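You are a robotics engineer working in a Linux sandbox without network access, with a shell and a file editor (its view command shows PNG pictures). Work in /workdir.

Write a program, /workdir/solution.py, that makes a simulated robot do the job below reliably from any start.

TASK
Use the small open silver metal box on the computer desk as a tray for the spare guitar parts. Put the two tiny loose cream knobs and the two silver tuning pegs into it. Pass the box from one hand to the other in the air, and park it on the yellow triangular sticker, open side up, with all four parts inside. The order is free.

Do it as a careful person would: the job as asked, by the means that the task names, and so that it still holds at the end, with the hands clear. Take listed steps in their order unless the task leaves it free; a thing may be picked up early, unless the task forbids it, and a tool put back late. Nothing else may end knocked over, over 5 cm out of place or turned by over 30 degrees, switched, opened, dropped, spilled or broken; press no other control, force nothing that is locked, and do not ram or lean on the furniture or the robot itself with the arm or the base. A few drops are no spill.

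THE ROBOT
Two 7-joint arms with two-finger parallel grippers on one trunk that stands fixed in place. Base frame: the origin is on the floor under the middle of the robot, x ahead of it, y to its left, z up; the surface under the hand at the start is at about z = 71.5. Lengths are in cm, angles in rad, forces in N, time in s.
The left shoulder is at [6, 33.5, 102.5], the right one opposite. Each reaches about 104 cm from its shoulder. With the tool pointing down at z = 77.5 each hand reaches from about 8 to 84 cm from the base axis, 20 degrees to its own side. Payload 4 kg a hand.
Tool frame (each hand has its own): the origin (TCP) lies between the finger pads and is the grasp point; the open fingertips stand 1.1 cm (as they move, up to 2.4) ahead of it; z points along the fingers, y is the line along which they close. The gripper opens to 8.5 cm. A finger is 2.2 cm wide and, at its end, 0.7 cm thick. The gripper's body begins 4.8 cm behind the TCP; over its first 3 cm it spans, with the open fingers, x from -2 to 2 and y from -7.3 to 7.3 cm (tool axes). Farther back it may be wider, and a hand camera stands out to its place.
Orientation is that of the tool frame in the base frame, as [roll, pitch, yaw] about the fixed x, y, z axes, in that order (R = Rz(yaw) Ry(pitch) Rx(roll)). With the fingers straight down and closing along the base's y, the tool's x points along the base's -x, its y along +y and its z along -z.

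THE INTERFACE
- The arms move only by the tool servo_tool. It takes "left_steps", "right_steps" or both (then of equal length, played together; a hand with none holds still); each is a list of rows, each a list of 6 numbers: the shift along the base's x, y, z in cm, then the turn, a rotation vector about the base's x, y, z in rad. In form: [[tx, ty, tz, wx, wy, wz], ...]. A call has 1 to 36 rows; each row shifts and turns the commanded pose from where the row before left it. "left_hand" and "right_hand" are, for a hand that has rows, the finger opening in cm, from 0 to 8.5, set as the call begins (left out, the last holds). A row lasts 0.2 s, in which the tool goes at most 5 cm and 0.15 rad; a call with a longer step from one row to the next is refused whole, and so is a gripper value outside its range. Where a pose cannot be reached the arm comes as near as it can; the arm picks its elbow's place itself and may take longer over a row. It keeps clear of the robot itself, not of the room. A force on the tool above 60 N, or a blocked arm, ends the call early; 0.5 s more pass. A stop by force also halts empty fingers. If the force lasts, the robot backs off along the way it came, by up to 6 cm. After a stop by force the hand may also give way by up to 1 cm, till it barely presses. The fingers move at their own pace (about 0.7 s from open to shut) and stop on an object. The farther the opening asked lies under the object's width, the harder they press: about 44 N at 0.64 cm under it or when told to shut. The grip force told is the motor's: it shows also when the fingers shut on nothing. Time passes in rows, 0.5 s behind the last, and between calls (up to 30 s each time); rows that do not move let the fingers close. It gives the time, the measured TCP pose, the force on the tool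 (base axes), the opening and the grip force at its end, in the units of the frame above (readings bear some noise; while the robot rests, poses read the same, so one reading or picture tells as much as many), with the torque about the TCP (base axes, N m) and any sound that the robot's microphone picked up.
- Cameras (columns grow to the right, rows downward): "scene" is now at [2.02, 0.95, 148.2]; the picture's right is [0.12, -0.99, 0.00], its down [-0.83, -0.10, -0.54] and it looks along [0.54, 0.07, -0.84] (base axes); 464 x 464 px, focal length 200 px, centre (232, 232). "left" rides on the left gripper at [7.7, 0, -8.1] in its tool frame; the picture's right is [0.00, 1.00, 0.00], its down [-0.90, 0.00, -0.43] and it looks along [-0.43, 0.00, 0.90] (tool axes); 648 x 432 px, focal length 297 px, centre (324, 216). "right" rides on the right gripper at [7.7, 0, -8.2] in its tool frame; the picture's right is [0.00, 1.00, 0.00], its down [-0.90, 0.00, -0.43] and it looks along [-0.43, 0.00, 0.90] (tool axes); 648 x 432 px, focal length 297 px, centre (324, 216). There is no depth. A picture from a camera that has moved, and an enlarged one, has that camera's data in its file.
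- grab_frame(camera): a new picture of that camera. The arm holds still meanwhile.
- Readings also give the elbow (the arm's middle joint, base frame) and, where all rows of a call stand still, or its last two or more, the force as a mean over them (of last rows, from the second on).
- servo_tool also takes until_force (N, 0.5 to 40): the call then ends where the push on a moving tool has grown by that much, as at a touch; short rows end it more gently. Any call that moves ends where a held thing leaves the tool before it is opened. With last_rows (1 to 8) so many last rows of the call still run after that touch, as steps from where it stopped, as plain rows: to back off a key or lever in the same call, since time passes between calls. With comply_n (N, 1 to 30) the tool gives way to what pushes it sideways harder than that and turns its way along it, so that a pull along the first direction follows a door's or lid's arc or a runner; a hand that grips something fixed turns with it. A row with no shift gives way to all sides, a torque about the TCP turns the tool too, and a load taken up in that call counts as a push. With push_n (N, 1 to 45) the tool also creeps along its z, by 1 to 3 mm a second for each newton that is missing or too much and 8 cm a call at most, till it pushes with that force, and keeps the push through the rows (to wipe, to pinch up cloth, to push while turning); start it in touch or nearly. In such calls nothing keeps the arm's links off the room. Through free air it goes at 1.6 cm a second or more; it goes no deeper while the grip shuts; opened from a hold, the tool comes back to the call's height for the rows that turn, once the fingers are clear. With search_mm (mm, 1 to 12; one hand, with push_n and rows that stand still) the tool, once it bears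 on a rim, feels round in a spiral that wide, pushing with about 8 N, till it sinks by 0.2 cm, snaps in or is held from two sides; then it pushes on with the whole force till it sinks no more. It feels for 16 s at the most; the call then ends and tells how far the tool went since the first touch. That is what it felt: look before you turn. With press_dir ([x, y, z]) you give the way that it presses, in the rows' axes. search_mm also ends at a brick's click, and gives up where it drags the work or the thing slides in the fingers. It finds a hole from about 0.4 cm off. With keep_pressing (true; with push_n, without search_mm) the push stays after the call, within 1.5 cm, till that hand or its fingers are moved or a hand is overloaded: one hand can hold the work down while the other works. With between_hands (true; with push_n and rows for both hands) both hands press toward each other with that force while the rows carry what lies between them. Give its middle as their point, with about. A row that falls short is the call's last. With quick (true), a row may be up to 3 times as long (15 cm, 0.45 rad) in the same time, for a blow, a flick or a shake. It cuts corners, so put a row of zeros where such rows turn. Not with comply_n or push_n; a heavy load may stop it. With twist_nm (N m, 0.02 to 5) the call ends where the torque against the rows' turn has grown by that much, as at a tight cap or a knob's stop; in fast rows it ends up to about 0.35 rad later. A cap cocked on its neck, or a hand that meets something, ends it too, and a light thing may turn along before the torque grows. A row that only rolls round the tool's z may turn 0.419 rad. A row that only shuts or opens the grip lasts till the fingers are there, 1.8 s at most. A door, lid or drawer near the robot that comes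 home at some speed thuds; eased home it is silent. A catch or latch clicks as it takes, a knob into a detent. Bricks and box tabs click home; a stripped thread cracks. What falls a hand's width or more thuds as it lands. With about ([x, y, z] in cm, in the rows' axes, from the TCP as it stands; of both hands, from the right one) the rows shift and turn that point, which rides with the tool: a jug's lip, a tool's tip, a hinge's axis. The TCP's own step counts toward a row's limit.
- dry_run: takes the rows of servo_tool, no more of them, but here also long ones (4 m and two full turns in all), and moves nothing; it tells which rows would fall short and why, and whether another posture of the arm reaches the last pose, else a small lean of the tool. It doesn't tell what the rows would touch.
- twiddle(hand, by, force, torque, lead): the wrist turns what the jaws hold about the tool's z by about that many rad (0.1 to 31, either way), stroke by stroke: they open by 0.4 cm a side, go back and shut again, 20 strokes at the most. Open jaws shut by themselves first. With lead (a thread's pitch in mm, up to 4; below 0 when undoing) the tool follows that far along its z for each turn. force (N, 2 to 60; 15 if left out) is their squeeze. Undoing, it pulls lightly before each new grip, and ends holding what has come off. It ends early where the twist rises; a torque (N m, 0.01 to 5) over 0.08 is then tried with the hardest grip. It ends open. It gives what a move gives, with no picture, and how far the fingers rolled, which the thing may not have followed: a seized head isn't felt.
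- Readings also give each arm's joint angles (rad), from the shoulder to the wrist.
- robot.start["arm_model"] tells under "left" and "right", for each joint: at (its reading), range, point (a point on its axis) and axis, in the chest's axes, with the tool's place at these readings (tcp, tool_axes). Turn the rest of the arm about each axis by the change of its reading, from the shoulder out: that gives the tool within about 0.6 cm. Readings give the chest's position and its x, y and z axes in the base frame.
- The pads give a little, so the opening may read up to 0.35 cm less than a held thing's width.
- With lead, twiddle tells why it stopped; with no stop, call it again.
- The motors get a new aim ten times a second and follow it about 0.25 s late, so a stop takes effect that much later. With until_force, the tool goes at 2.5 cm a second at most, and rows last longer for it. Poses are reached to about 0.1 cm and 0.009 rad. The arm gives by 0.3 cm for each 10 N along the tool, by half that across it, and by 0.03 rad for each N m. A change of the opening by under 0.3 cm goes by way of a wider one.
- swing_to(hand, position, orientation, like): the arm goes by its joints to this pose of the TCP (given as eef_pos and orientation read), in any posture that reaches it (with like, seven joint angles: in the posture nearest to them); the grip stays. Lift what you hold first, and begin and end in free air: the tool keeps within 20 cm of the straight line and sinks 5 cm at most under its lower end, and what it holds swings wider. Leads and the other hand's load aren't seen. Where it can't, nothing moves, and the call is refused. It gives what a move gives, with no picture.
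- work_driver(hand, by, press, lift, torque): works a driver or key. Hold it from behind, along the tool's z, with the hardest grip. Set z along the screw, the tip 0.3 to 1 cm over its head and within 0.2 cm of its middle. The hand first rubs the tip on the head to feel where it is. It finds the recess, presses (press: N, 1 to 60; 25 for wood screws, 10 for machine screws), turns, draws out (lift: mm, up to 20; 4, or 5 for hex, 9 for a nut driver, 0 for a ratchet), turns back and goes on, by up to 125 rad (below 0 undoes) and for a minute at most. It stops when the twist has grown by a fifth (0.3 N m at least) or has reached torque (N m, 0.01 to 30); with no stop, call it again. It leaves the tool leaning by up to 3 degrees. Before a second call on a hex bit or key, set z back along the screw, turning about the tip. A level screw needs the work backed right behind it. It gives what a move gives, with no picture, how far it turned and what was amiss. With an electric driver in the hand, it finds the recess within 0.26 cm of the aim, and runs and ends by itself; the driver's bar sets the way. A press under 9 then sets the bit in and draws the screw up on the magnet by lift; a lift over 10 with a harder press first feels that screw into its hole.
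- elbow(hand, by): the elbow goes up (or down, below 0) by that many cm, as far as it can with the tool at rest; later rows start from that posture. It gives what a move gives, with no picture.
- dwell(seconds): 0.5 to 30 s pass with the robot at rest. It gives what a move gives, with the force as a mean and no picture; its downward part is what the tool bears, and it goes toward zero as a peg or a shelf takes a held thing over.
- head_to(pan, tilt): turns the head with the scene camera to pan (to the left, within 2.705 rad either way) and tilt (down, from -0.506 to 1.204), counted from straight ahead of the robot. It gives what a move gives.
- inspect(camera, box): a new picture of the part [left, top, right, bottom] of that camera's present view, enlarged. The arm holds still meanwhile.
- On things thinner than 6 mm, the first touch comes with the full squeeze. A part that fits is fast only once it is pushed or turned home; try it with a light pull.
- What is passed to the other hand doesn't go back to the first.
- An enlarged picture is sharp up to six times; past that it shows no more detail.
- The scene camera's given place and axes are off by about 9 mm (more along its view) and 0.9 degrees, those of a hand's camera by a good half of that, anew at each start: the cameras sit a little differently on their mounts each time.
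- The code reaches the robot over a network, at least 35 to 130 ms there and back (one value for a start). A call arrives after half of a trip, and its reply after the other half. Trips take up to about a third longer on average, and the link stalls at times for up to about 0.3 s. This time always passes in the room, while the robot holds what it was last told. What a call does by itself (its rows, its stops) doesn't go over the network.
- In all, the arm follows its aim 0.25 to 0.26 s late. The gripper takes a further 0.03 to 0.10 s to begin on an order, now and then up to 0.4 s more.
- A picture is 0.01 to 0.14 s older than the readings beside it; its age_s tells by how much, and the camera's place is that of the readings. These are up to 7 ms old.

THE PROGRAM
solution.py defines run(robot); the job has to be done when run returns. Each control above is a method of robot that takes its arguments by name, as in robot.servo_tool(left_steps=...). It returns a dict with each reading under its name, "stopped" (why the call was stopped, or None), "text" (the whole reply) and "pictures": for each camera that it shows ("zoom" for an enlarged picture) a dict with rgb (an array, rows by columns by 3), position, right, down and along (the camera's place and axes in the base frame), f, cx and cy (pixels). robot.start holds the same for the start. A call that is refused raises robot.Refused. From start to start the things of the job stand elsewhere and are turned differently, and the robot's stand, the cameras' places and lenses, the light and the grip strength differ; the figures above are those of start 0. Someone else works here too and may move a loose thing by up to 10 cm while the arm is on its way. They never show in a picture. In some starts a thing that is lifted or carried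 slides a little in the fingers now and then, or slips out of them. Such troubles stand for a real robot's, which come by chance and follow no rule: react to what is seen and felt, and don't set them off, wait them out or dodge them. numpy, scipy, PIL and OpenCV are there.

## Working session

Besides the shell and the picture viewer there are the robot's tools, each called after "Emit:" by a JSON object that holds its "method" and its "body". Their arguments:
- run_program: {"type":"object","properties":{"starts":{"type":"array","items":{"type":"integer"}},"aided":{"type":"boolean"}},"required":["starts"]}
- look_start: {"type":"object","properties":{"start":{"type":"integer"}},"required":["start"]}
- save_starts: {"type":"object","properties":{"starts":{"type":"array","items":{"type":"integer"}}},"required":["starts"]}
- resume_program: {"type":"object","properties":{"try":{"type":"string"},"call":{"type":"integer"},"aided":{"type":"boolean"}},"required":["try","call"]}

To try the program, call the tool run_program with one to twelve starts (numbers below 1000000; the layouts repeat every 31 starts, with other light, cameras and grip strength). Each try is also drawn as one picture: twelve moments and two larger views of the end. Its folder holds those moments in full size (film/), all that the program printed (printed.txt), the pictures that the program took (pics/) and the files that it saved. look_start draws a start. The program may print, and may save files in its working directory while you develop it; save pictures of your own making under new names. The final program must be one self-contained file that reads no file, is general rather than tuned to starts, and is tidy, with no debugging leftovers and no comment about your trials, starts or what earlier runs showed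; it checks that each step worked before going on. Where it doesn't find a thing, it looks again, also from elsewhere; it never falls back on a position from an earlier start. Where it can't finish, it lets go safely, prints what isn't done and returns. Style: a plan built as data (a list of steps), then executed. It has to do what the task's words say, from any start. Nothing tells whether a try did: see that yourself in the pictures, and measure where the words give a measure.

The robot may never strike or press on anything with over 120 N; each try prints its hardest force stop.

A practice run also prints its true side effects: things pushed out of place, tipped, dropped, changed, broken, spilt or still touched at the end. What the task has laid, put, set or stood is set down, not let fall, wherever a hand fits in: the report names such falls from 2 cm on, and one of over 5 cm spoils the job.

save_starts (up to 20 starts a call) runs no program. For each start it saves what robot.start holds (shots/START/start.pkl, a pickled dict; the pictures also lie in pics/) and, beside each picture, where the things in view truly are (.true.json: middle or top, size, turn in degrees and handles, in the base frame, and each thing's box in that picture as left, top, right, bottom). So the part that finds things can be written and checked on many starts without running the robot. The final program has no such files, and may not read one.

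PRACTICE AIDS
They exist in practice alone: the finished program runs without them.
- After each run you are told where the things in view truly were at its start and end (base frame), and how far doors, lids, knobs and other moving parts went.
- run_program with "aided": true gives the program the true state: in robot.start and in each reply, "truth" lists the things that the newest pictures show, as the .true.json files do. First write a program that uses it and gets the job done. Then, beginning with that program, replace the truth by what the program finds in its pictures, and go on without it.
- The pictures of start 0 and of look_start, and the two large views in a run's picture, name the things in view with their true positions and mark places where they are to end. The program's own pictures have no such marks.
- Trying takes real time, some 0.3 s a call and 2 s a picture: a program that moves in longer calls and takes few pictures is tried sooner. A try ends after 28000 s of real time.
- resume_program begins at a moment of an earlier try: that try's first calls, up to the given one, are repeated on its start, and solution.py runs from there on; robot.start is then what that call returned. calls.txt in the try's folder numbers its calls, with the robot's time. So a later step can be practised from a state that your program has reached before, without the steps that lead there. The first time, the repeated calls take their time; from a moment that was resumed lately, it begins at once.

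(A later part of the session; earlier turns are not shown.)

```bash
cd /workdir; cat dev/aided_eyes.py dev/trace.py dev/mk_aided.sh dev/t9.py dev/t3.py dev/lib.py; python3 tabulate.py
```

```text
import pickle, time as _time
LOG=[]
NAMES={'open pedal shell':'box','spare guitar knob':'knob','spare tuning peg':'peg'}
def true_things(truth):
    out=[]
    for t in truth:
        k=NAMES.get(t['name'])
        if k: out.append(Thing(k,pose((*t['centre'][:2],t['foot_top_z'][0]),about_z(t['yaw']+(90 if k=='box' else 0))))); out[-1].tilt=t['tilt']
    return out
class Eyes:
    def __init__(s,body): s.body=body; s.truth=body.robot.start['truth']
    def snap(s,hand,tag,target=None,size=8):
        b=s.body
        if target is None: o=b.call('grab_frame',camera=hand); p=o['pictures'][hand]
        else:
            c=carry(np.linalg.inv(b.tool(hand)@CAMERA),target); u,v=c[:2]/c[2]*297+(324,216); r=np.clip(297*size/c[2],54,324)
            u=np.clip(u,r,648-r); v=np.clip(v,r/1.5,432-r/1.5)
            o=b.call('inspect',camera=hand,box=[int(u-r),int(v-r/1.5),int(u+r),int(v+r/1.5)]); p=o['pictures']['zoom']
        s.truth=o['truth']
        LOG.append(dict(tag=tag,cam=hand,pic=p,truth=o['truth'],desk=b.desk,st={k:v for k,v in b.state.items() if k not in('pictures','text','truth')}))
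        return true_things(o['truth'])
    def look(s,hand,target,az,tilt,d,tag):
        b=s.body; q=viewpoint(b,hand,carry(b.desk,target),az,tilt,d)
        if q is None: print('no view',hand,target); return []
        b.travel(hand,q); return s.snap(hand,tag)
    def merge(s,seen):
        b=s.body; held=[l.thing for l in b.loads.values() if l]
        for t in seen:
            same=[x for x in b.things if x.kind==t.kind and x not in held]
            near=[x for x in same if np.linalg.norm(x.place-t.place)<.8]
            if near: near[0].frame=t.frame
            elif len(same)<(1 if t.kind=='box' else 2): b.things.append(t)
            else:
                free=[x for x in same if not any(u.kind==x.kind and np.linalg.norm(x.place-u.place)<.8 for u in seen)]
                if free: x=min(free,key=lambda x:np.linalg.norm(x.place-t.place)); print('  moved',t.kind,x.place,t.place,t.tilt); x.frame=t.frame
    def survey(s):
        b=s.body; m=[t for t in s.truth if t['name']=='wireless microphone'][0]['centre']; b.desk=pose((m[0]-8.2,m[1]+40.4,71.5))
        for h in HANDS: b.line(h,shifted(b.tool(h),UP*(114-b.tool(h)[2,3])),step=3)
        for h in HANDS: s.snap(h,'up')
        for h in HANDS:
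            b.rest(OTHER[h])
            for v in SURVEY[h]:
                s.merge(s.look(h,*v,'survey'))
                for t in s.truth:
                    if t['name']=='triangle sticker': s.sticker=np.array([*t['centre'][:2],71.5])-1.5*about_z(t['yaw'])[:,1]
    def find(s,kind):
        b=s.body; box=[t for t in b.things if t.kind=='box'][0]
        if kind=='knob':
            b.rest('left'); b.fingers('right',8.5)
            s.merge(s.look('right',(29,-73,10),-30,15,22,'riser')); s.merge(s.snap('right','riserzoom',carry(b.desk,(29,-73,10)),12))
        if getattr(s,'lost',False):
            s.lost=False
            for h in HANDS: b.rest(OTHER[h]); s.merge(s.look(h,*SURVEY[h][0],'again'))
        c=[t for t in b.things if t.kind==kind and(kind=='box' or not inside(box,t))]
        if not c: raise Trouble('not found')
        return max(c,key=lambda t:t.place[1])
    def check(s,hand,thing):
        seen=s.snap(hand,'check '+thing.kind,None if thing.kind=='box' else carry(thing.frame,(0,0,1)),6)
        c=[t for t in seen if t.kind==thing.kind]
        if c:
            t=min(c,key=lambda t:np.linalg.norm(t.place-thing.place)); d=np.linalg.inv(thing.frame)@t.frame
            print('  check',thing.kind,'off',d[:3,3],round(heading(d[:3,0])),'tilt',t.tilt)
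            if np.linalg.norm(d[:3,3])<1.3:
                thing.frame=t.frame@pose(axes=about_z(180 if thing.kind=='box' and d[0,0]<0 else 0)); return True
        s.merge(s.snap(hand,'lost')); s.lost=True; return False
    def check_load(s,viewer,holder):
        b=s.body; c=[t for t in s.snap(viewer,'load') if t.kind=='box']
        if c: d=np.linalg.inv(b.tool(holder)@b.loads[holder].frame)@c[0].frame; print('  load off',d[:3,3],round(heading(d[:3,0])),c[0].tilt)
np.set_printoptions(precision=2,suppress=True,linewidth=170)
_call=Body.call; _n=[0]
def _traced(self,control,**k):
    _n[0]+=1; r=_call(self,control,**k)
    if 'left_eef_pos' in r:
        h=k.get('hand') or('left' if 'left_steps' in k else 'right'); T=self.tool(h)
        extra=f"qerr {np.abs(self.joints(h)-k['like']).max():.2f}" if 'like' in k else ''
        snd=[v for kk,v in r.items() if 'sound' in kk or 'heard' in kk]
        print(f"    #{_n[0]} t{r['time_s']} {control[:5]} {h[0]} {T[:3,3]} az{heading(T[:3,2]):.0f} t{np.degrees(np.arccos(-T[2,2])):.0f} w{r[h+'_width']} F{np.linalg.norm(r[h+'_contact_force']):.1f} {extra} {snd or ''} {'STOP '+str(r['stopped']) if r['stopped'] else ''}")
    return r
Body.call=_traced
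_run=run
def run(robot):
    try: _run(robot)
    finally:
        for l in LOG: l['pic']=dict(l['pic'],rgb=cv2.imencode('.png',l['pic']['rgb'])[1])
        pickle.dump(LOG,open('log.pkl','wb'))
cd /workdir; cat src/10_head.py src/20_world.py src/40_grasps.py src/50_body.py src/60_planner.py src/65_look.py dev/aided_eyes.py src/80_job.py dev/trace.py > solution.py; python3 -m py_compile solution.py
import sys
exec(''.join(open(f'../src/{f}.py').read() for f in['10_head','20_world','40_grasps','50_body','60_planner']))
import pickle,time,json,types
np.set_printoptions(precision=1,suppress=True,linewidth=170)
def truth(s):
    T={}
    for c in['scene','left','right']:
        for t in json.load(open(f'../shots/{s}/pics/000_{c}.true.json'))['things']: T[(t['name'],tuple(t['centre']))]=t
    return list(T.values())
def desc(T):
    z=T[:3,2]; return f"az{heading(z):4.0f} t{np.degrees(np.arccos(-z[2])):2.0f}{'F' if T[2,0]>.01 else ' '}"
for s in map(int,sys.argv[1:]):
    st=pickle.load(open(f'../shots/{s}/start.pkl','rb')); T=truth(s); g=lambda n:[t for t in T if t['name']==n]
    b=Body(types.SimpleNamespace(start=st)); P=Planner(b); m=g('wireless microphone')[0]['centre']; b.desk=pose((m[0]-8.2,m[1]+40.4,71.5))
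    t=g('open pedal shell')[0]; box=Thing('box',pose((*t['centre'][:2],71.5),about_z(t['yaw']+90)))
    pegs=[Thing('peg',pose((*t['centre'][:2],71.5),about_z(t['yaw']))) for t in g('spare tuning peg')]
    knobs=[Thing('knob',b.desk@pose(p)) for p in[(30.3,-74.4,9.9),(29.8,-76.1,9.9)]]
    b.things=[box]+pegs+knobs; t=g('triangle sticker')[0]; spot=np.array([*t['centre'][:2],71.5])-1.5*about_z(t['yaw'])[:,1]
    out=f'{s:2d}'; t0=time.time()
    try:
        pk=P.pick(box,['right'],lambda h,l:P.meeting(h,l,spot)[:2]); load=Load.taken(box,pk.grasp.tool,pk.grasp.grip)
        gv,c,take=P.meeting('right',load,spot); r,c2,tool=P.park('left',Load(box,np.linalg.inv(take.tool),None,take.grip,take.grip.width),spot)
        box.frame=tool@np.linalg.inv(take.tool)
        out+=f" box w{pk.grasp.grip.width} {desc(pk.grasp.tool)} c{pk.grasp.cost:.1f} take w{take.grip.width} {desc(tool)} c{c:.1f} park{heading(box.frame[:3,0]):.0f} {time.time()-t0:.0f}s"
        for p in knobs+pegs:
            t0=time.time(); pk=P.pick(p,HANDS,lambda h,l:P.drop(h,l,box)[:2]); load=Load.taken(p,pk.grasp.tool,pk.grasp.grip)
            r,c,tool=P.drop(pk.hand,load,box); p.frame=tool@load.frame; loc=np.linalg.inv(box.frame)@p.frame
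            out+=f"\n     {p.kind} {pk.hand[0]} w{pk.grasp.grip.width} {desc(pk.grasp.tool)} c{pk.grasp.cost:.1f} > {desc(tool)} {loc[:3,3]} lean{lean(loc):.0f} c{c:.1f} {time.time()-t0:.0f}s"
    except Trouble as e: out+=f' FAIL {e}'
    print(out,flush=True)
from lib import *
import cv2, itertools, copy
from scipy.optimize import least_squares
np.set_printoptions(precision=3,suppress=True,linewidth=170)
logs=pickle.load(open('../runs/003_start0/log.pkl','rb'))+pickle.load(open('../runs/004_start0/log.pkl','rb'))
L={l['tag']:l for l in logs}
def axes(p): return np.column_stack([p['right'],p['down'],p['along']])
def fixed(p,m):
    A=axes(p); B=A@Rot.from_rotvec(m[3:6]).as_matrix(); q=dict(p)
    q['position']=p['position']+A@m[:3]; q['right'],q['down'],q['along']=B.T; return q
def proj(pic,X):
    d=(X-pic['position'])@axes(pic)
    return d[...,:2]/np.maximum(d[...,2:],1e-3)*pic['f']+[pic['cx']-.5,pic['cy']-.5]
def ray(pic,uv):
    d=(np.array(uv,float)-[pic['cx']-.5,pic['cy']-.5])/pic['f']
    return np.concatenate([d,np.ones_like(d[...,:1])],-1)@axes(pic).T
def onz(pic,uv,z):
    d=ray(pic,uv); return pic['position']+d*((z-pic['position'][2])/d[...,2:])
def grid(x0,x1,y0,y1,z,s):
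    x,y=np.meshgrid(np.arange(x0,x1,s),np.arange(y0,y1,s),indexing='ij'); return np.dstack([x,y,np.full_like(x,z)])
def rect(pic,G):
    uv=proj(pic,G).astype(np.float32); return cv2.remap(pic['rgb'],uv[...,0],uv[...,1],cv2.INTER_CUBIC)
def calib(pics):
    m=np.zeros(7); m[6]=71.5; s=.12; G=grid(35,60,-50,42,71.5,s)
    for reach in(20,6):
        G[...,2]=m[6]; P=[fixed(p,m) for p in pics]; I=[]
        for p in P:
            g=np.log(rect(p,G).astype(np.float32).sum(2)+20); I.append(cv2.GaussianBlur(g,(0,0),1)-cv2.GaussianBlur(g,(0,0),4))
        M=[]; h=14
        for a,b in itertools.combinations(range(len(P)),2):
            for i in range(h+reach,G.shape[0]-h-reach,14):
                for j in range(h+reach,G.shape[1]-h-reach,14):
                    T=I[a][i-h:i+h+1,j-h:j+h+1]
                    if not .005<T.std()<.06: continue
                    C=cv2.matchTemplate(I[b][i-h-reach:i+h+reach+1,j-h-reach:j+h+reach+1],T,cv2.TM_CCOEFF_NORMED)
                    u,v=np.unravel_index(C.argmax(),C.shape)
                    if C[u,v]<.7 or not(0<u<2*reach and 0<v<2*reach): continue
                    cu=2*C[u,v]-C[u-1,v]-C[u+1,v]; cv=2*C[u,v]-C[u,v-1]-C[u,v+1]
                    if min(cu,cv)<.02: continue
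                    d=np.array([u-reach+.5*(C[u+1,v]-C[u-1,v])/cu,v-reach+.5*(C[u,v+1]-C[u,v-1])/cv,0])*s
                    M.append((a,b,*proj(P[a],G[i,j]),*proj(P[b],G[i,j]+d)))
        M=np.array(M)
        def res(m):
            r=np.zeros((len(M),3))
            for k,p in enumerate(pics):
                p=fixed(p,m); r[M[:,0]==k]+=onz(p,M[M[:,0]==k,2:4],m[6]); r[M[:,1]==k]-=onz(p,M[M[:,1]==k,4:6],m[6])
            return np.r_[r[:,:2].ravel()/.05,m[:3]/1.,m[3:6]/.02]
        for fs in(5,1): m=least_squares(res,m,loss='cauchy',f_scale=fs,x_scale=[1,1,1,.02,.02,.02,1]).x
        print(len(M),m,np.median(np.abs(res(m)))*.05)
    return m
if __name__=='__main__':
    mr=calib([L[t]['pic'] for t in['r0','r1','a','b','r5']]); ml=calib([L[t]['pic'] for t in['l0','c','d','l1']])
    for l in logs:
        if l['cam']!='scene': l['pic']=fixed(l['pic'],mr if l['cam']=='right' else ml)
    pickle.dump({l['tag']:l for l in logs},open('cal0.pkl','wb'))
    k=7; G=grid(34,90,-60,50,71.5,1/14.)
    ims=[]
    for t,z in[('r0',71.5),('l0',71.5)]:
        G[...,2]=z; im=rect(L[t]['pic'],G)[...,::-1].copy(); ims.append(im)
    im=ims[0]; im[:,62*14:]=ims[1][:,62*14:]
    for x in range(35,90,5): cv2.line(im,(0,(x-34)*14),(9999,(x-34)*14),(255,255,0),1); cv2.putText(im,str(x),(0,(x-34)*14),0,.5,(255,255,255))
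    for y in range(-60,50,5): cv2.line(im,((y+60)*14,0),((y+60)*14,999),(255,255,0),1); cv2.putText(im,str(y),((y+60)*14,12),0,.45,(255,255,255))
    cv2.imwrite('/tmp/m1.png',im)
import numpy as np, pickle, time, os
from scipy.spatial.transform import Rotation as Rot
def aim(az, tilt):
    a,t=np.radians(az),np.radians(tilt)
    z=np.array([np.sin(t)*np.cos(a),np.sin(t)*np.sin(a),-np.cos(t)]); y=np.array([-np.sin(a),np.cos(a),0])
    return np.column_stack([np.cross(y,z),y,z])
class Bot:
    def __init__(s,robot):
        s.r=robot; s.st=robot.start; s.log=[]
    def pose(s,h):
        return np.array(s.st[h+'_eef_pos'],float), Rot.from_euler('xyz',s.st[h+'_orientation']).as_matrix()
    def call(s,name,**k):
        o=getattr(s.r,name)(**k)
        if 'left_eef_pos' in o: s.st=o
        if o.get('stopped'): print('STOPPED',name,o['stopped'])
        return o
    def move(s,h,p,R=None,step=3.,turn=.12,**k):
        p0,R0=s.pose(h); R=R0 if R is None else R
        d=np.array(p)-p0; w=Rot.from_matrix(R@R0.T).as_rotvec()
        n=int(max(np.linalg.norm(d)/step,np.linalg.norm(w)/turn))+1
        while n>0 and True:
            m=min(n,36); rows=[list(np.r_[d,w]/n)]*m
            o=s.call('servo_tool',**{h+'_steps':rows},**k)
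            if o.get('stopped'): break
            d=d*(1-m/n); w=w*(1-m/n); n-=m
        p1,R1=s.pose(h)
        print(h,'->',np.round(p,1),'err',np.round(p1-p,2),round(Rot.from_matrix(R@R1.T).magnitude(),3),'elb',s.st[h+'_elbow'],'q',s.st[h+'_joint angles'])
        return o
    def snap(s,cam,tag,box=None):
        o=s.call('grab_frame',camera=cam) if box is None else s.call('inspect',camera=cam,box=box)
        p=o['pictures'][cam if box is None else 'zoom']
        s.log.append(dict(tag=tag,cam=cam,pic=p,st={k:v for k,v in s.st.items() if k not in('pictures','text')}))
        return o
    def save(s,name='log.pkl'):
        pickle.dump(s.log,open(name,'wb'))
class Arm:
    def __init__(self, start, hand):
        m=start['arm_model'][hand]
        C=np.array(start['chest axes']).T; c=np.array(start['chest position'])
        self.at=np.array(m['at']); self.lo,self.hi=np.array(m['range']).T
        self.pt=np.array(m['point'])@C.T+c; ax=np.array(m['axis'])@C.T; self.ax=ax/np.linalg.norm(ax,axis=1)[:,None]
        self.tcp=C@np.array(m['tcp'])+c; self.R=C@np.array(m['tool_axes']).T
        self.K=np.array([np.cross(np.eye(3),a) for a in self.ax]); self.K2=self.K@self.K
    def fk(self,q):
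        q=np.atleast_2d(q); n=len(q); d=q-self.at
        R=np.broadcast_to(np.eye(3),(n,3,3)); t=np.zeros((n,3)); P=np.empty((n,7,3)); A=np.empty((n,7,3))
        for j in range(7):
            P[:,j]=R@self.pt[j]+t; A[:,j]=R@self.ax[j]
            R=R@(np.eye(3)+np.sin(d[:,j])[:,None,None]*self.K[j]+(1-np.cos(d[:,j]))[:,None,None]*self.K2[j])
            t=P[:,j]-R@self.pt[j]
        return R@self.tcp+t,R@self.R,P,A
    def ik(self,p,R,q,it=40,margin=.05):
        q=np.array(np.atleast_2d(q),float)
        for _ in range(it):
            p1,R1,P,A=self.fk(q)
            e=np.concatenate([(p-p1)/30,Rot.from_matrix(R@R1.transpose(0,2,1)).as_rotvec()],1)
            J=np.concatenate([np.cross(A,p1[:,None]-P)/30,A],2).transpose(0,2,1)
            dq=(J.transpose(0,2,1)@np.linalg.solve(J@J.transpose(0,2,1)+1e-3*np.eye(6),e[...,None]))[...,0]
            dq*=np.minimum(1,.4/(np.abs(dq).max(1)+1e-9))[:,None]
            q=np.clip(q+dq,self.lo+margin,self.hi-margin)
        return q,np.linalg.norm(e,axis=1)
--- 0 L [43.89, 13.71, 107.18] R [40.96, -20.89, 111.17] [0.124, 0.998]
    microphone boom (49.1, -23.3, 95.0) None None None -0.0
    microphone stand (48.0, -39.7, 88.7) -90.0 0 [16.0, 16.0, 34.5] 
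    open pedal shell (46.0, 9.5, 73.3) -38.0 0 [6.6, 12.0, 3.6] 
    spare guitar knob (69.8, -36.1, 82.3) -90.0 0 [1.5, 1.5, 1.8] 
    spare guitar knob (70.3, -34.4, 82.3) -90.0 0 [1.5, 1.5, 1.8] 
    spare tuning peg (45.1, 19.9, 73.0) -38.0 0 [4.3, 1.8, 3.0] 
    spare tuning peg (50.0, -9.1, 73.0) 115.0 0 [4.3, 1.8, 3.0] 
< truncated lines 249-386 >
... (66.4, -32.3, 100.8) None None None -0.1
    triangle sticker (45.1, 33.2, 71.5) -90.0 0 [12.5, 9.0, 0.1] 
    wireless microphone (38.2, -0.4, 91.1) -90.0 0 [9.2, 5.1, 20.4] 
--- 11 L [50.23, 20.76, 105.1] R [48.87, -23.78, 105.28] [0.068, 1.059]
    ballpoint pen (66.5, -28.0, 80.4) -36.0 90 [0.7, 0.7, 10.4] 
    guitar pick (58.5, -39.8, 80.1) -20.0 0 [2.6, 3.0, 0.1] 
    guitar pick (59.7, -23.0, 80.1) 10.0 0 [2.6, 3.0, 0.1] 
    guitar pick (62.1, -20.1, 80.1) -70.0 0 [2.6, 3.0, 0.1] 
    headphones (75.2, -27.2, 108.7) -126.0 1 [6.2, 12.9, 18.1] 
    microphone boom (44.1, -23.3, 95.0) None None None -0.0
    open pedal shell (42.6, 9.5, 73.3) 104.0 0 [6.6, 12.0, 3.6] 
    pen cap (63.7, -31.8, 80.4) -36.0 90 [0.8, 0.7, 2.7] 
    spare guitar knob (64.8, -36.1, 82.3) -90.0 0 [1.5, 1.5, 1.8] 
    spare guitar knob (65.3, -34.4, 82.3) -90.0 0 [1.5, 1.5, 1.8] 
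    spare tuning peg (40.0, -1.2, 73.0) -24.0 0 [4.3, 1.8, 3.0] 
    spare tuning peg (47.8, 22.4, 73.0) 17.0 0 [4.3, 1.8, 3.0] 
    square monitor power button (61.4, -43.4, 87.1) None None None -0.0
    square monitor screen (71.4, -32.3, 100.8) None None None -0.1
    triangle sticker (43.8, 34.8, 71.5) -88.0 0 [12.5, 9.0, 0.1] 
    wireless microphone (43.2, -0.4, 91.1) -90.0 0 [9.2, 5.1, 20.4] 
--- 12 L [42.16, 18.34, 107.43] R [50.44, -20.2, 105.22] [0.099, 0.974]
    ballpoint pen (71.5, -28.0, 80.4) -36.0 90 [0.7, 0.7, 10.4] 
    guitar pick (63.5, -39.8, 80.1) -20.0 0 [2.6, 3.0, 0.1] 
    guitar pick (64.7, -23.0, 80.1) 10.0 0 [2.6, 3.0, 0.1] 
    guitar pick (67.1, -20.1, 80.1) -70.0 0 [2.6, 3.0, 0.1] 
    headphones (80.2, -27.2, 108.7) -126.0 1 [6.2, 12.9, 18.1] 
    microphone boom (49.1, -23.3, 95.0) None None None -0.0
    microphone stand (48.0, -39.7, 88.7) -90.0 0 [16.0, 16.0, 34.5] 
    open pedal shell (44.3, 7.0, 73.3) 164.0 0 [6.6, 12.0, 3.6] 
    pen cap (68.7, -31.8, 80.4) -36.0 90 [0.8, 0.7, 2.7] 
    spare tuning peg (45.7, -12.4, 73.0) 37.0 0 [4.3, 1.8, 3.0] 
    spare tuning peg (51.4, 21.7, 73.0) -65.0 0 [4.3, 1.8, 3.0] 
    square monitor power button (66.4, -43.4, 87.1) None None None -0.0
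    square monitor screen (76.4, -32.3, 100.8) None None None -0.1
    triangle sticker (44.4, 34.5, 71.5) 84.0 0 [12.5, 9.0, 0.1] 
    wireless microphone (48.2, -0.4, 91.1) -90.0 0 [9.2, 5.1, 20.4] 
--- 13 L [43.32, 15.42, 110.37] R [41.33, -20.17, 111.29] [0.079, 0.941]
    guitar pick (64.7, -23.0, 80.1) 10.0 0 [2.6, 3.0, 0.1] 
    guitar pick (67.1, -20.1, 80.1) -70.0 0 [2.6, 3.0, 0.1] 
    headphones (80.3, -27.1, 108.7) -126.0 1 [6.2, 12.9, 18.1] 
    microphone boom (49.1, -23.3, 95.0) None None None -0.0
    microphone stand (48.0, -39.7, 88.7) -90.0 0 [16.0, 16.0, 34.5] 
    open pedal shell (45.2, 7.9, 73.3) 175.0 0 [6.6, 12.0, 3.6] 
    spare guitar knob (69.8, -36.0, 82.3) -90.0 0 [1.5, 1.5, 1.8] 
    spare guitar knob (70.3, -34.4, 82.3) -90.0 0 [1.5, 1.5, 1.8] 
    spare tuning peg (42.2, -25.7, 73.0) 80.0 0 [4.3, 1.8, 3.0] 
    spare tuning peg (47.3, 23.8, 73.0) -91.0 0 [4.3, 1.8, 3.0] 
    square monitor screen (76.4, -32.3, 100.8) None None None -0.1
    triangle sticker (44.9, 35.1, 71.5) 175.0 0 [12.5, 9.0, 0.1] 
    wireless microphone (48.2, -0.4, 91.1) -90.0 0 [9.2, 5.1, 20.4] 
--- 14 L [50.04, 21.2, 100.95] R [28.51, -59.33, 109.59] [-0.073, 0.922]
    open pedal shell (46.0, -1.2, 73.3) -2.0 0 [6.6, 12.0, 3.6] 
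    spare guitar knob (69.8, -36.1, 82.3) -90.0 0 [1.5, 1.5, 1.8] 
    spare tuning peg (48.9, -20.5, 73.0) -101.0 0 [4.3, 1.8, 3.0] 
    spare tuning peg (49.8, 22.8, 73.0) -111.0 0 [4.3, 1.8, 3.0] 
    triangle sticker (55.1, 33.2, 71.5) -90.0 0 [12.5, 9.0, 0.1] 
    wireless microphone (48.2, -0.4, 91.1) -90.0 0 [9.2, 5.1, 20.4] 
--- 15 L [52.42, 14.34, 102.97] R [30.07, -58.14, 110.4] [0.049, 0.934]
    open pedal shell (47.7, 7.4, 73.3) -179.0 0 [6.6, 12.0, 3.6] 
    spare guitar knob (69.8, -36.1, 82.3) -90.0 0 [1.5, 1.5, 1.8] 
    spare guitar knob (70.3, -34.4, 82.3) -90.0 0 [1.5, 1.5, 1.8] 
    spare tuning peg (43.6, 18.8, 73.0) 18.0 0 [4.3, 1.8, 3.0] 
    spare tuning peg (44.4, -14.8, 73.0) -7.0 0 [4.3, 1.8, 3.0] 
    triangle sticker (47.5, 34.2, 71.5) 152.0 0 [12.5, 9.0, 0.1] 
    wireless microphone (48.2, -0.4, 91.1) -90.0 0 [9.2, 5.1, 20.4] 
--- 16 L [49.4, 22.73, 102.66] R [32.94, -54.8, 111.06] [0.068, 0.7]
    open pedal shell (58.7, 12.8, 73.3) -175.0 0 [6.6, 12.0, 3.6] 
    spare tuning peg (61.0, -2.9, 73.0) -137.0 0 [4.3, 1.8, 3.0] 
    spare tuning peg (61.4, 26.8, 73.0) -68.0 0 [4.3, 1.8, 3.0] 
    triangle sticker (55.6, 40.8, 71.5) -2.0 0 [12.5, 9.0, 0.1] 
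    wireless microphone (58.2, 9.6, 91.1) -90.0 0 [9.2, 5.1, 20.4] 
--- 17 L [51.97, 15.93, 102.85] R [39.51, -66.37, 101.01] [0.01, 1.009]
    open pedal shell (46.3, 8.7, 73.3) 24.0 0 [6.6, 12.0, 3.6] 
    spare tuning peg (42.4, 19.1, 73.0) -104.0 0 [4.3, 1.8, 3.0] 
    spare tuning peg (44.1, -4.7, 73.0) -69.0 0 [4.3, 1.8, 3.0] 
    triangle sticker (47.8, 29.3, 71.5) 173.0 0 [12.5, 9.0, 0.1] 
    wireless microphone (48.2, -0.4, 91.1) -90.0 0 [9.2, 5.1, 20.4] 
--- 18 L [43.2, 15.74, 106.78] R [49.3, -22.93, 105.59] [0.084, 0.949]
    guitar pick (63.5, -39.8, 80.1) -20.0 0 [2.6, 3.0, 0.1] 
    guitar pick (64.7, -23.0, 80.1) 10.0 0 [2.6, 3.0, 0.1] 
    guitar pick (67.1, -20.1, 80.1) -70.0 0 [2.6, 3.0, 0.1] 
    headphones (80.2, -27.2, 108.7) -126.0 1 [6.2, 12.9, 18.1] 
    microphone boom (49.1, -23.3, 95.0) None None None -0.0
    microphone stand (48.0, -39.7, 88.7) -90.0 0 [16.0, 16.0, 34.5] 
    open pedal shell (46.6, 15.6, 73.3) -81.0 0 [6.6, 12.0, 3.6] 
    pen cap (68.7, -31.8, 80.4) -36.0 90 [0.8, 0.7, 2.7] 
    spare guitar knob (69.8, -36.1, 82.3) -90.0 0 [1.5, 1.5, 1.8] 
    spare guitar knob (70.3, -34.4, 82.3) -90.0 0 [1.5, 1.5, 1.8] 
    spare tuning peg (45.6, -0.9, 73.0) 175.0 0 [4.3, 1.8, 3.0] 
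    spare tuning peg (50.0, 22.9, 73.0) 154.0 0 [4.3, 1.8, 3.0] 
    square monitor power button (66.4, -43.4, 87.1) None None None -0.0
    square monitor screen (76.4, -32.3, 100.8) None None None -0.1
    triangle sticker (55.1, 33.2, 71.5) -90.0 0 [12.5, 9.0, 0.1] 
    wireless microphone (48.2, -0.4, 91.1) -90.0 0 [9.2, 5.1, 20.4] 
--- 19 L [44.5, 11.65, 111.04] R [28.32, -59.58, 109.57] [-0.058, 0.822]
    microphone boom (49.1, -23.3, 95.0) None None None -0.0
    open pedal shell (45.4, -4.4, 73.3) 63.0 0 [6.6, 12.0, 3.6] 
    spare guitar knob (69.8, -36.0, 82.3) -90.0 0 [1.5, 1.5, 1.8] 
    spare guitar knob (70.3, -34.4, 82.3) -90.0 0 [1.5, 1.5, 1.8] 
    spare tuning peg (51.8, -15.4, 73.0) 135.0 0 [4.3, 1.8, 3.0] 
    spare tuning peg (52.5, 21.2, 73.0) -11.0 0 [4.3, 1.8, 3.0] 
    triangle sticker (47.2, 32.0, 71.5) -81.0 0 [12.5, 9.0, 0.1] 
    wireless microphone (48.2, -0.4, 91.1) -90.0 0 [9.2, 5.1, 20.4] 
--- 20 L [42.32, 17.98, 109.26] R [50.91, -19.01, 101.73] [0.138, 0.984]
    ballpoint pen (66.5, -23.0, 80.4) -36.0 90 [0.7, 0.7, 10.4] 
    guitar pick (58.5, -34.8, 80.1) -20.0 0 [2.6, 3.0, 0.1] 
    guitar pick (59.7, -18.0, 80.1) 10.0 0 [2.6, 3.0, 0.1] 
    guitar pick (62.1, -15.1, 80.1) -70.0 0 [2.6, 3.0, 0.1] 
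    headphones (75.3, -22.1, 108.7) -126.0 1 [6.2, 12.9, 18.1] 
    microphone boom (44.1, -18.3, 95.0) None None None -0.0
    open pedal shell (43.4, -0.2, 73.3) -39.0 0 [6.6, 12.0, 3.6] 
    pen cap (63.7, -26.7, 80.4) -36.0 90 [0.8, 0.7, 2.7] 
    spare guitar knob (64.8, -31.0, 82.3) -90.0 0 [1.5, 1.5, 1.8] 
    spare guitar knob (65.3, -29.4, 82.3) -90.0 0 [1.5, 1.5, 1.8] 
    spare tuning peg (46.3, -10.4, 73.0) 32.0 0 [4.3, 1.8, 3.0] 
    spare tuning peg (47.6, 27.7, 73.0) 23.0 0 [4.3, 1.8, 3.0] 
    square monitor power button (61.4, -38.3, 87.1) None None None -0.0
    square monitor screen (71.4, -27.3, 100.8) None None None -0.1
    triangle sticker (43.3, 37.0, 71.5) 169.0 0 [12.5, 9.0, 0.1] 
    wireless microphone (43.2, 4.6, 91.1) -90.0 0 [9.2, 5.1, 20.4] 
--- 21 L [42.31, 18.01, 110.9] R [43.28, -15.53, 108.0] [-0.024, 0.991]
    ballpoint pen (66.5, -28.0, 80.4) -36.0 90 [0.7, 0.7, 10.4] 
    guitar pick (59.7, -23.0, 80.1) 10.0 0 [2.6, 3.0, 0.1] 
    guitar pick (62.1, -20.1, 80.1) -70.0 0 [2.6, 3.0, 0.1] 
    microphone boom (44.1, -23.3, 95.0) None None None -0.0
    open pedal shell (42.8, 17.2, 73.3) -122.0 0 [6.6, 12.0, 3.6] 
    pen cap (63.7, -31.7, 80.4) -36.0 90 [0.8, 0.7, 2.7] 
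    spare tuning peg (36.8, 4.3, 73.0) 83.0 0 [4.3, 1.8, 3.0] 
    spare tuning peg (45.7, -6.1, 73.0) -171.0 0 [4.3, 1.8, 3.0] 
    square monitor screen (71.4, -32.3, 100.8) None None None -0.1
    triangle sticker (42.4, 33.1, 71.5) 1.0 0 [12.5, 9.0, 0.1] 
    wireless microphone (43.2, -0.4, 91.1) -90.0 0 [9.2, 5.1, 20.4] 
--- 22 L [50.6, 19.81, 100.73] R [32.57, -55.35, 106.71] [-0.033, 0.822]
    open pedal shell (44.3, 20.7, 73.3) -11.0 0 [6.6, 12.0, 3.6] 
    spare guitar knob (69.8, -36.1, 82.3) -90.0 0 [1.5, 1.5, 1.8] 
    spare guitar knob (70.3, -34.4, 82.3) -90.0 0 [1.5, 1.5, 1.8] 
    spare tuning peg (46.0, -0.3, 73.0) 107.0 0 [4.3, 1.8, 3.0] 
    spare tuning peg (52.4, 20.4, 73.0) 41.0 0 [4.3, 1.8, 3.0] 
    triangle sticker (55.1, 33.2, 71.5) -90.0 0 [12.5, 9.0, 0.1] 
    wireless microphone (48.2, -0.4, 91.1) -90.0 0 [9.2, 5.1, 20.4] 
--- 23 L [43.25, 15.61, 108.09] R [50.19, -20.9, 105.62] [0.126, 0.82]
    ballpoint pen (61.5, -28.0, 80.4) -36.0 90 [0.7, 0.7, 10.4] 
    guitar pick (54.7, -23.0, 80.1) 10.0 0 [2.6, 3.0, 0.1] 
    guitar pick (57.1, -20.1, 80.1) -70.0 0 [2.6, 3.0, 0.1] 
    headphones (70.2, -27.2, 108.7) -126.0 1 [6.2, 12.9, 18.1] 
    microphone boom (39.1, -23.3, 95.0) None None None -0.0
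    open pedal shell (40.3, 12.9, 73.3) -172.0 0 [6.6, 12.0, 3.6] 
    pen cap (58.7, -31.8, 80.4) -36.0 90 [0.8, 0.7, 2.7] 
    spare guitar knob (59.8, -36.1, 82.3) -90.0 0 [1.5, 1.5, 1.8] 
    spare guitar knob (60.3, -34.4, 82.3) -90.0 0 [1.5, 1.5, 1.8] 
    spare tuning peg (36.4, 24.8, 73.0) -32.0 0 [4.3, 1.8, 3.0] 
    spare tuning peg (37.9, -2.8, 73.0) -43.0 0 [4.3, 1.8, 3.0] 
    square monitor (68.7, -34.3, 88.5) -126.0 0 [18.4, 16.7, 17.0] 
    square monitor power button (56.4, -43.4, 87.1) None None None -0.0
    square monitor screen (66.4, -32.3, 100.8) None None None -0.1
    triangle sticker (45.1, 33.2, 71.5) -90.0 0 [12.5, 9.0, 0.1] 
    wireless microphone (38.2, -0.4, 91.1) -90.0 0 [9.2, 5.1, 20.4] 
--- 24 L [53.31, 10.53, 102.4] R [46.08, -28.84, 106.79] [-0.012, 0.827]
    microphone boom (49.1, -23.3, 95.0) None None None -0.0
    open pedal shell (48.5, -8.9, 73.3) -19.0 0 [6.6, 12.0, 3.6] 
    spare guitar knob (69.8, -36.1, 82.3) -90.0 0 [1.5, 1.5, 1.8] 
    spare guitar knob (70.3, -34.4, 82.3) -90.0 0 [1.5, 1.5, 1.8] 
    spare tuning peg (46.9, 22.4, 73.0) -34.0 0 [4.3, 1.8, 3.0] 
    spare tuning peg (51.7, -21.9, 73.0) -127.0 0 [4.3, 1.8, 3.0] 
    triangle sticker (44.2, 33.3, 71.5) -89.0 0 [12.5, 9.0, 0.1] 
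    wireless microphone (48.2, -0.4, 91.1) -90.0 0 [9.2, 5.1, 20.4] 
--- 25 L [49.78, 21.84, 101.17] R [49.5, -22.51, 101.45] [0.07, 0.845]
    ballpoint pen (66.5, -28.0, 80.4) -36.0 90 [0.7, 0.7, 10.4] 
    guitar pick (59.7, -23.0, 80.1) 10.0 0 [2.6, 3.0, 0.1] 
    guitar pick (62.1, -20.1, 80.1) -70.0 0 [2.6, 3.0, 0.1] 
    headphones (75.2, -27.2, 108.7) -126.0 1 [6.2, 12.9, 18.1] 
    microphone boom (44.1, -23.3, 95.0) None None None -0.0
    open pedal shell (43.1, 12.9, 73.3) 116.0 0 [6.6, 12.0, 3.6] 
    pen cap (63.7, -31.8, 80.4) -36.0 90 [0.8, 0.7, 2.7] 
    spare guitar knob (64.8, -36.1, 82.3) -90.0 0 [1.5, 1.5, 1.8] 
    spare guitar knob (65.3, -34.4, 82.3) -90.0 0 [1.5, 1.5, 1.8] 
    spare tuning peg (40.1, 3.8, 73.0) -150.0 0 [4.3, 1.8, 3.0] 
    spare tuning peg (45.9, -5.5, 73.0) -103.0 0 [4.3, 1.8, 3.0] 
    square monitor power button (61.4, -43.4, 87.1) None None None -0.0
    square monitor screen (71.4, -32.3, 100.8) None None None -0.1
    triangle sticker (42.4, 34.2, 71.5) -53.0 0 [12.5, 9.0, 0.1] 
    wireless microphone (43.2, -0.4, 91.1) -90.0 0 [9.2, 5.1, 20.4] 
--- 26 L [49.05, 23.37, 106.24] R [44.15, -12.85, 111.49] [0.099, 0.901]
    microphone boom (44.1, -23.3, 95.0) None None None -0.0
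    open pedal shell (41.1, 11.5, 73.3) -72.0 0 [6.6, 12.0, 3.6] 
    spare guitar knob (64.8, -36.0, 82.3) -90.0 0 [1.5, 1.5, 1.8] 
    spare tuning peg (43.7, 24.6, 73.0) -178.0 0 [4.3, 1.8, 3.0] 
    spare tuning peg (46.9, -2.3, 73.0) 159.0 0 [4.3, 1.8, 3.0] 
    triangle sticker (50.1, 33.2, 71.5) -90.0 0 [12.5, 9.0, 0.1] 
    wireless microphone (43.2, -0.4, 91.1) -90.0 0 [9.2, 5.1, 20.4] 
--- 27 L [43.27, 15.6, 106.91] R [42.78, -16.83, 111.18] [0.143, 1.107]
    guitar pick (59.7, -18.0, 80.1) 10.0 0 [2.6, 3.0, 0.1] 
    headphones (75.2, -22.2, 108.7) -126.0 1 [6.2, 12.9, 18.1] 
    microphone boom (44.1, -18.3, 95.0) None None None -0.0
    open pedal shell (45.1, 10.2, 73.3) -16.0 0 [6.6, 12.0, 3.6] 
    spare guitar knob (64.8, -31.1, 82.3) -90.0 0 [1.5, 1.5, 1.8] 
    spare guitar knob (65.3, -29.4, 82.3) -90.0 0 [1.5, 1.5, 1.8] 
    spare tuning peg (35.7, 14.8, 73.0) 91.0 0 [4.3, 1.8, 3.0] 
    spare tuning peg (38.1, -7.9, 73.0) 51.0 0 [4.3, 1.8, 3.0] 
    square monitor screen (71.4, -27.3, 100.8) None None None -0.1
    triangle sticker (43.4, 35.0, 71.5) -94.0 0 [12.5, 9.0, 0.1] 
    wireless microphone (43.2, 4.6, 91.1) -90.0 0 [9.2, 5.1, 20.4] 
--- 28 L [43.91, 13.63, 108.52] R [38.03, -67.49, 103.08] [-0.042, 0.96]
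    microphone stand (43.0, -39.7, 88.7) -90.0 0 [16.0, 16.0, 34.5] 
    open pedal shell (41.0, 8.6, 73.3) -66.0 0 [6.6, 12.0, 3.6] 
    soda can (62.2, -50.5, 85.1) -95.0 0 [5.8, 5.8, 10.2] 
    spare guitar knob (64.8, -36.1, 82.3) -90.0 0 [1.5, 1.5, 1.8] 
    spare guitar knob (65.3, -34.4, 82.3) -90.0 0 [1.5, 1.5, 1.8] 
    spare tuning peg (43.2, -24.3, 73.0) 90.0 0 [4.3, 1.8, 3.0] 
    spare tuning peg (47.7, 22.7, 73.0) -167.0 0 [4.3, 1.8, 3.0] 
    triangle sticker (50.1, 33.2, 71.5) -90.0 0 [12.5, 9.0, 0.1] 
    wireless microphone (43.2, -0.4, 91.1) -90.0 0 [9.2, 5.1, 20.4] 
--- 29 L [44.2, 12.67, 109.68] R [28.37, -59.4, 110.42] [-0.01, 0.911]
    microphone boom (49.1, -23.3, 95.0) None None None -0.0
    open pedal shell (43.3, -6.4, 73.3) -169.0 0 [6.6, 12.0, 3.6] 
    spare guitar knob (69.8, -36.1, 82.3) -90.0 0 [1.5, 1.5, 1.8] 
    spare guitar knob (70.3, -34.4, 82.3) -90.0 0 [1.5, 1.5, 1.8] 
    spare tuning peg (50.5, 15.2, 73.0) -17.0 0 [4.3, 1.8, 3.0] 
    spare tuning peg (52.0, -3.5, 73.0) -80.0 0 [4.3, 1.8, 3.0] 
    triangle sticker (49.1, 33.0, 71.5) -85.0 0 [12.5, 9.0, 0.1] 
    wireless microphone (48.2, -0.4, 91.1) -90.0 0 [9.2, 5.1, 20.4] 
--- 30 L [43.02, 16.24, 107.6] R [28.83, -59.05, 111.07] [0.061, 1.019]
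    open pedal shell (46.0, 3.7, 73.3) 56.0 0 [6.6, 12.0, 3.6] 
    spare guitar knob (69.8, -36.1, 82.3) -90.0 0 [1.5, 1.5, 1.8] 
    spare tuning peg (43.4, 16.5, 73.0) -128.0 0 [4.3, 1.8, 3.0] 
    spare tuning peg (44.1, -14.1, 73.0) 107.0 0 [4.3, 1.8, 3.0] 
    triangle sticker (47.6, 30.2, 71.5) 1.0 0 [12.5, 9.0, 0.1] 
    wireless microphone (48.2, -0.4, 91.1) -90.0 0 [9.2, 5.1, 20.4] 
```

View /workdir/start0/pics/000_scene.png

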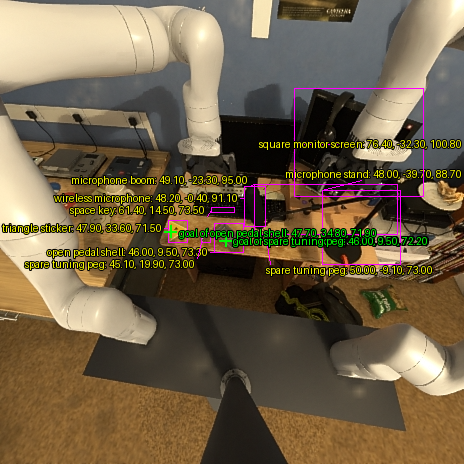

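```bash
cd /workdir; ls runs/005_start0 runs/005_start0/pics runs/005_start0/film; cat runs/005_start0/printed.txt | cut -c1-150 | tail -130
```

```text
runs/005_start0:
calls.txt
film
film.png
log.pkl
pics
printed.txt
solution.py

runs/005_start0/film:
00_0s.png
01_21s.png
02_35s.png
03_55s.png
04_86s.png
05_105s.png
06_123s.png
07_145s.png
08_164s.png
09_198s.png
10_226s.png
11_255s.png

runs/005_start0/pics:
000_left.json
000_left.png
000_right.json
000_right.png
000_scene.json
000_scene.png
003_left.json
003_left.png
004_right.json
004_right.png
013_left.json
013_left.png
015_left.json
015_left.png
018_left.json
018_left.png
021_left.json
021_left.png
030_right.json
030_right.png
032_right.json
032_right.png
039_right.json
039_right.png
041_right.json
041_right.png
051_right.json
051_right.png
057_right.json
057_right.png
066_left.json
066_left.png
073_left.json
073_left.png
088_left.json
088_left.png
096_right.json
096_right.png
097_zoom.json
097_zoom.png
102_zoom.json
102_zoom.png
114_right.json
114_right.png
119_zoom.json
119_zoom.png
124_right.json
124_right.png
125_zoom.json
125_zoom.png
129_zoom.json
129_zoom.png
142_right.json
142_right.png
143_zoom.json
143_zoom.png
145_right.json
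145_right.png
146_zoom.json
146_zoom.png
149_right.json
149_right.png
150_zoom.json
150_zoom.png
    #1 t1.3 servo l [ 43.86  13.69 113.94] az-90 t0 w8.51 F0.6   
    #2 t2.1 servo r [ 40.98 -20.9  113.98] az58 t0 w8.51 F1.4   
    #5 t6.6 swing r [ 39.28 -30.37 113.11] az-129 t5 w8.51 F0.8 qerr 0.06  
    #6 t10.9 swing r [ 35.23 -38.25 112.94] az-142 t7 w8.51 F0.6 qerr 0.11  
    #7 t15.2 swing r [ 29.76 -43.83 113.39] az-161 t5 w8.51 F0.6 qerr 0.13  
    #8 t19.4 swing r [ 23.97 -47.04 113.99] az169 t0 w8.51 F1.0 qerr 0.00  
    #9 t21.3 swing l [48.85 26.04 91.21] az-179 t15 w8.51 F0.4 qerr 0.01  
    #11 t24.8 swing l [43.82 19.63 86.54] az29 t5 w8.51 F0.7 qerr 0.00  
    #13 t28.9 swing l [36.95  9.96 85.23] az-9 t25 w8.51 F0.9 qerr 0.04  
    #15 t34.5 swing l [43.26 18.31 88.2 ] az-37 t5 w8.51 F2.0 qerr 0.01  
    #17 t38.9 swing l [ 23.96  47.02 111.94] az-28 t0 w8.51 F0.8 qerr 0.06  
    #18 t41.5 swing r [ 25.12 -40.73 109.4 ] az81 t6 w8.51 F1.2 qerr 0.03  
    #19 t42.6 swing r [ 25.79 -39.15 107.41] az94 t7 w8.51 F0.4 qerr 0.02  
    #20 t43.5 swing r [ 25.8  -39.02 107.15] az92 t7 w8.51 F0.9 qerr 0.03  
    #21 t44.7 swing r [ 28.33 -36.54 104.43] az108 t6 w8.51 F0.9 qerr 0.01  
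    #22 t46.6 swing r [ 41.07 -22.01  94.12] az-152 t0 w8.51 F0.6 qerr 0.02  
    #24 t49.4 swing r [ 40.1  -20.48  90.91] az36 t10 w8.51 F0.4 qerr 0.08  
    #26 t51.6 swing r [ 40.63 -15.46  94.44] az42 t22 w8.51 F1.0 qerr 0.01  
    #27 t54.6 swing r [ 46.17  -2.93 109.15] az39 t54 w8.51 F1.0 qerr 0.08  
    #28 t57.9 swing r [ 42.62   0.81 100.65] az34 t44 w8.51 F0.9 qerr 0.05  
    #29 t60.0 swing r [36.78 -4.   85.18] az0 t25 w8.51 F0.9 qerr 0.05  
    #31 t62.3 swing r [38.91 -4.73 88.1 ] az-30 t17 w8.51 F0.6 qerr 0.03  
done: find the desk and the things on it
    #33 t86.3 servo r [38.9  -4.73 88.11] az-30 t17 w8.51 F1.2   
    #34 t88.1 swing r [38.85  5.68 85.66] az13 t13 w8.51 F0.9 qerr 0.03  
    #35 t89.1 swing r [39.09  7.43 85.48] az22 t13 w8.51 F1.2 qerr 0.02  
    #36 t91.7 swing r [53.05 28.53 93.72] az57 t49 w8.51 F0.9 qerr 0.04  
    #37 t94.2 swing r [50.25 38.9  97.87] az83 t62 w8.51 F1.0 qerr 0.00  
    #38 t98.5 swing r [49.54 13.96 82.4 ] az-127 t10 w8.51 F0.4 qerr 0.02  
  check box off [ 0. -0.  0.] 0 tilt 0
    #40 t99.9 servo r [49.04 13.45 78.44] az-127 t10 w8.51 F0.7   
    #41 t102.1 servo r [48.65 12.91 74.5 ] az-130 t10 w8.51 F0.7   
    #42 t103.6 servo r [48.63 12.93 74.51] az-130 t10 w6.59 F1.9   
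    #43 t105.4 servo r [48.68 12.86 79.1 ] az-127 t10 w6.59 F2.6   
  load off [-0.07  0.   -0.09] 1 0
    #45 t109.3 swing r [48.2  13.05 80.39] az-108 t5 w6.59 F2.0 qerr 0.01  
    #46 t111.6 swing r [47.35 13.47 81.38] az-47 t3 w6.59 F1.9 qerr 0.01  
    #47 t115.9 swing r [43.95 14.89 82.5 ] az46 t10 w6.59 F1.8 qerr 0.03  
    #48 t116.9 servo l [ 23.99  47.   111.93] az-17 t0 w8.51 F1.0   
    #49 t123.0 swing l [ 39.29  34.92 103.14] az-128 t30 w8.51 F1.3 qerr 0.04  
    #50 t129.0 swing l [52.88 23.85 89.66] az-135 t28 w8.51 F1.4 qerr 0.02  
  load off [-0.05 -0.03 -0.91] 0 5
    #52 t130.5 servo l [51.6  22.49 86.14] az-135 t28 w8.51 F1.0   
    #53 t132.7 servo l [50.23 21.3  82.74] az-135 t28 w8.51 F0.5   
    #54 t134.1 servo l [50.26 21.29 82.75] az-135 t28 w6.61 F1.3   
    #55 t135.5 servo r [43.95 14.91 82.54] az46 t10 w8.52 F1.0   
    #56 t137.3 servo r [43.01 13.99 90.28] az46 t10 w8.52 F0.8   
done: pass the box from the right hand to the left
  load off [ 0.03  0.01 -0.89] 0 4
    #58 t139.5 swing r [40.06 11.27 99.09] az8 t16 w8.52 F0.8 qerr 0.01  
    #59 t140.4 swing r [ 39.91  10.64 100.07] az5 t17 w8.52 F0.9 qerr 0.03  
    #60 t142.9 swing r [ 40.13 -21.33 119.13] az-34 t30 w8.52 F0.7 qerr 0.09  
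    #61 t145.4 swing r [ 24.01 -46.99 114.  ] az50 t0 w8.52 F0.5 qerr 0.02  
    #62 t147.7 swing l [46.69 24.92 80.74] az-163 t21 w6.61 F1.3 qerr 0.02  
    #63 t148.6 swing l [46.24 25.54 80.55] az-168 t20 w6.61 F1.2 qerr 0.02  
    #64 t153.2 swing l [45.22 31.15 79.62] az59 t28 w6.61 F0.8 qerr 0.01  
    #65 t154.4 servo l [45.24 31.16 76.22] az59 t28 w6.61 F0.7   
    #66 t156.0 servo l [45.18 31.1  75.62] az59 t28 w6.61 F0.7   STOP stopped in row 5 (left hand): the force on the tool changed by as much as was as
    #67 t157.2 servo l [45.17 31.1  75.62] az58 t28 w8.55 F0.6   
    #68 t159.1 servo l [43.13 27.85 82.77] az58 t28 w8.55 F1.1   
  check box off [0.03 0.01 0.1 ] 0 tilt 0
done: park the box on the sticker
    #70 t164.3 swing l [33.65 48.67 98.87] az113 t32 w8.55 F1.1 qerr 0.01  
    #71 t169.4 swing l [ 23.98  47.01 112.04] az142 t0 w8.55 F0.9 qerr 0.03  
    #72 t170.4 servo r [ 24.01 -46.99 113.99] az28 t0 w8.52 F0.4   
    #73 t173.0 swing r [ 43.98 -33.52 114.25] az-37 t15 w8.52 F1.3 qerr 0.01  
    #74 t175.5 swing r [ 64.93 -30.65  92.33] az-29 t15 w8.52 F0.5 qerr 0.05  
    #77 t180.6 servo r [ 64.88 -30.66  92.42] az-29 t15 w3.0 F0.8   
    #78 t183.1 swing r [ 65.34 -30.28  89.8 ] az-64 t22 w3.0 F0.2 qerr 0.03  
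    #79 t186.4 swing r [ 67.79 -27.4   89.73] az-70 t48 w3.0 F0.3 qerr 0.01  
  check knob off [0. 0. 0.] 0 tilt 0
    #81 t187.8 servo r [ 68.74 -30.15  86.99] az-70 t48 w3.0 F0.3   
    #82 t190.1 servo r [ 69.7  -32.99  84.4 ] az-70 t48 w3.0 F1.2   
    #83 t191.5 servo r [ 69.7  -33.01  84.38] az-70 t48 w0.99 F0.5   
    #84 t192.5 servo r [ 69.77 -32.89  85.41] az-70 t48 w0.99 F0.6   
    #85 t193.9 servo r [ 69.14 -31.11  87.93] az-70 t48 w0.99 F1.2   
    #86 t195.9 swing r [ 72.32 -12.12  85.38] az-41 t40 w0.99 F1.3 qerr 0.01  
    #87 t197.9 swing r [71.02  2.17 84.8 ] az-16 t37 w0.99 F0.9 qerr 0.01  
    #88 t199.1 swing r [70.56  5.33 83.78] az-8 t36 w0.99 F0.7 qerr 0.01  
    #89 t202.9 swing r [51.75 35.06 80.18] az54 t39 w0.99 F0.9 qerr 0.03  
    #90 t203.9 swing r [49.04 37.42 80.22] az59 t40 w0.99 F1.1 qerr 0.01  
  check box off [-0.  0.  0.] 0 tilt 0
    #92 t207.6 servo r [49.03 37.47 75.25] az59 t40 w0.99 F3.5   
    #93 t209.5 servo r [49.03 37.43 75.1 ] az59 t40 w1.66 F0.7   
    #94 t211.6 servo r [48.97 37.43 80.25] az59 t40 w1.66 F0.6   
  check knob off [-0.01 -0.02 -0.1 ] 3 tilt 0
done: put the first knob into the box
    #96 t213.3 servo r [49.   37.4  80.24] az59 t40 w8.53 F0.4   
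    #97 t216.3 swing r [69.25  5.79 86.97] az15 t31 w8.53 F2.2 qerr 0.02  
    #98 t219.1 swing r [ 66.16 -25.71  93.59] az-21 t19 w8.53 F0.7 qerr 0.01  
    #99 t220.2 swing r [ 64.96 -30.62  92.42] az-30 t15 w8.53 F1.5 qerr 0.00  
    #102 t226.0 servo r [ 64.96 -30.57  92.41] az-30 t15 w3.0 F0.5   
    #103 t229.3 swing r [ 65.76 -32.73  91.08] az-40 t35 w3.0 F0.5 qerr 0.02  
  check knob off [0. 0. 0.] 0 tilt 0
    #105 t230.6 servo r [ 67.49 -34.21  87.82] az-40 t35 w3.0 F0.6   
    #106 t232.9 servo r [ 69.23 -35.58  84.55] az-40 t35 w3.0 F0.7   
    #107 t234.3 servo r [ 69.22 -35.57  84.55] az-40 t35 w1.03 F1.0   
    #108 t235.3 servo r [ 69.2  -35.68  85.56] az-40 t35 w1.03 F0.9   
    #109 t236.7 servo r [ 67.76 -34.31  88.01] az-40 t35 w1.03 F0.9   
    #110 t239.1 swing r [ 70.97 -21.18  89.93] az-17 t36 w1.03 F0.9 qerr 0.03  
    #111 t240.7 swing r [70.58  8.07 93.72] az18 t41 w0.0 F1.9 qerr 0.06 ['thud'] STOP stopped (right hand): the held thing left the tool; the command
trouble (put the second knob into the box): the knob slipped out of the right hand
    #112 t242.6 servo r [70.59  7.76 93.79] az17 t41 w8.53 F1.0   
    #113 t245.7 swing r [ 67.02 -23.55  93.84] az-22 t20 w8.53 F0.7 qerr 0.05  
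    #114 t246.6 swing r [ 66.35 -25.48  93.63] az-23 t19 w8.53 F0.1 qerr 0.03  
    #115 t247.8 swing r [ 64.88 -30.59  92.42] az-30 t15 w8.53 F0.3 qerr 0.01  
  moved knob [ 69.8 -36.1  81.4] [86.7 -7.6 71. ] 100
trouble (put the second knob into the box): no way to take the knob
    #118 t250.9 servo r [ 64.9  -30.57  92.44] az-30 t15 w8.53 F0.4   
trouble (put the second knob into the box): no way to take the knob
    #121 t254.2 servo r [ 64.9  -30.57  92.45] az-30 t15 w8.53 F0.8   
trouble (put the second knob into the box): no way to take the knob
not done: put the second knob into the box
```

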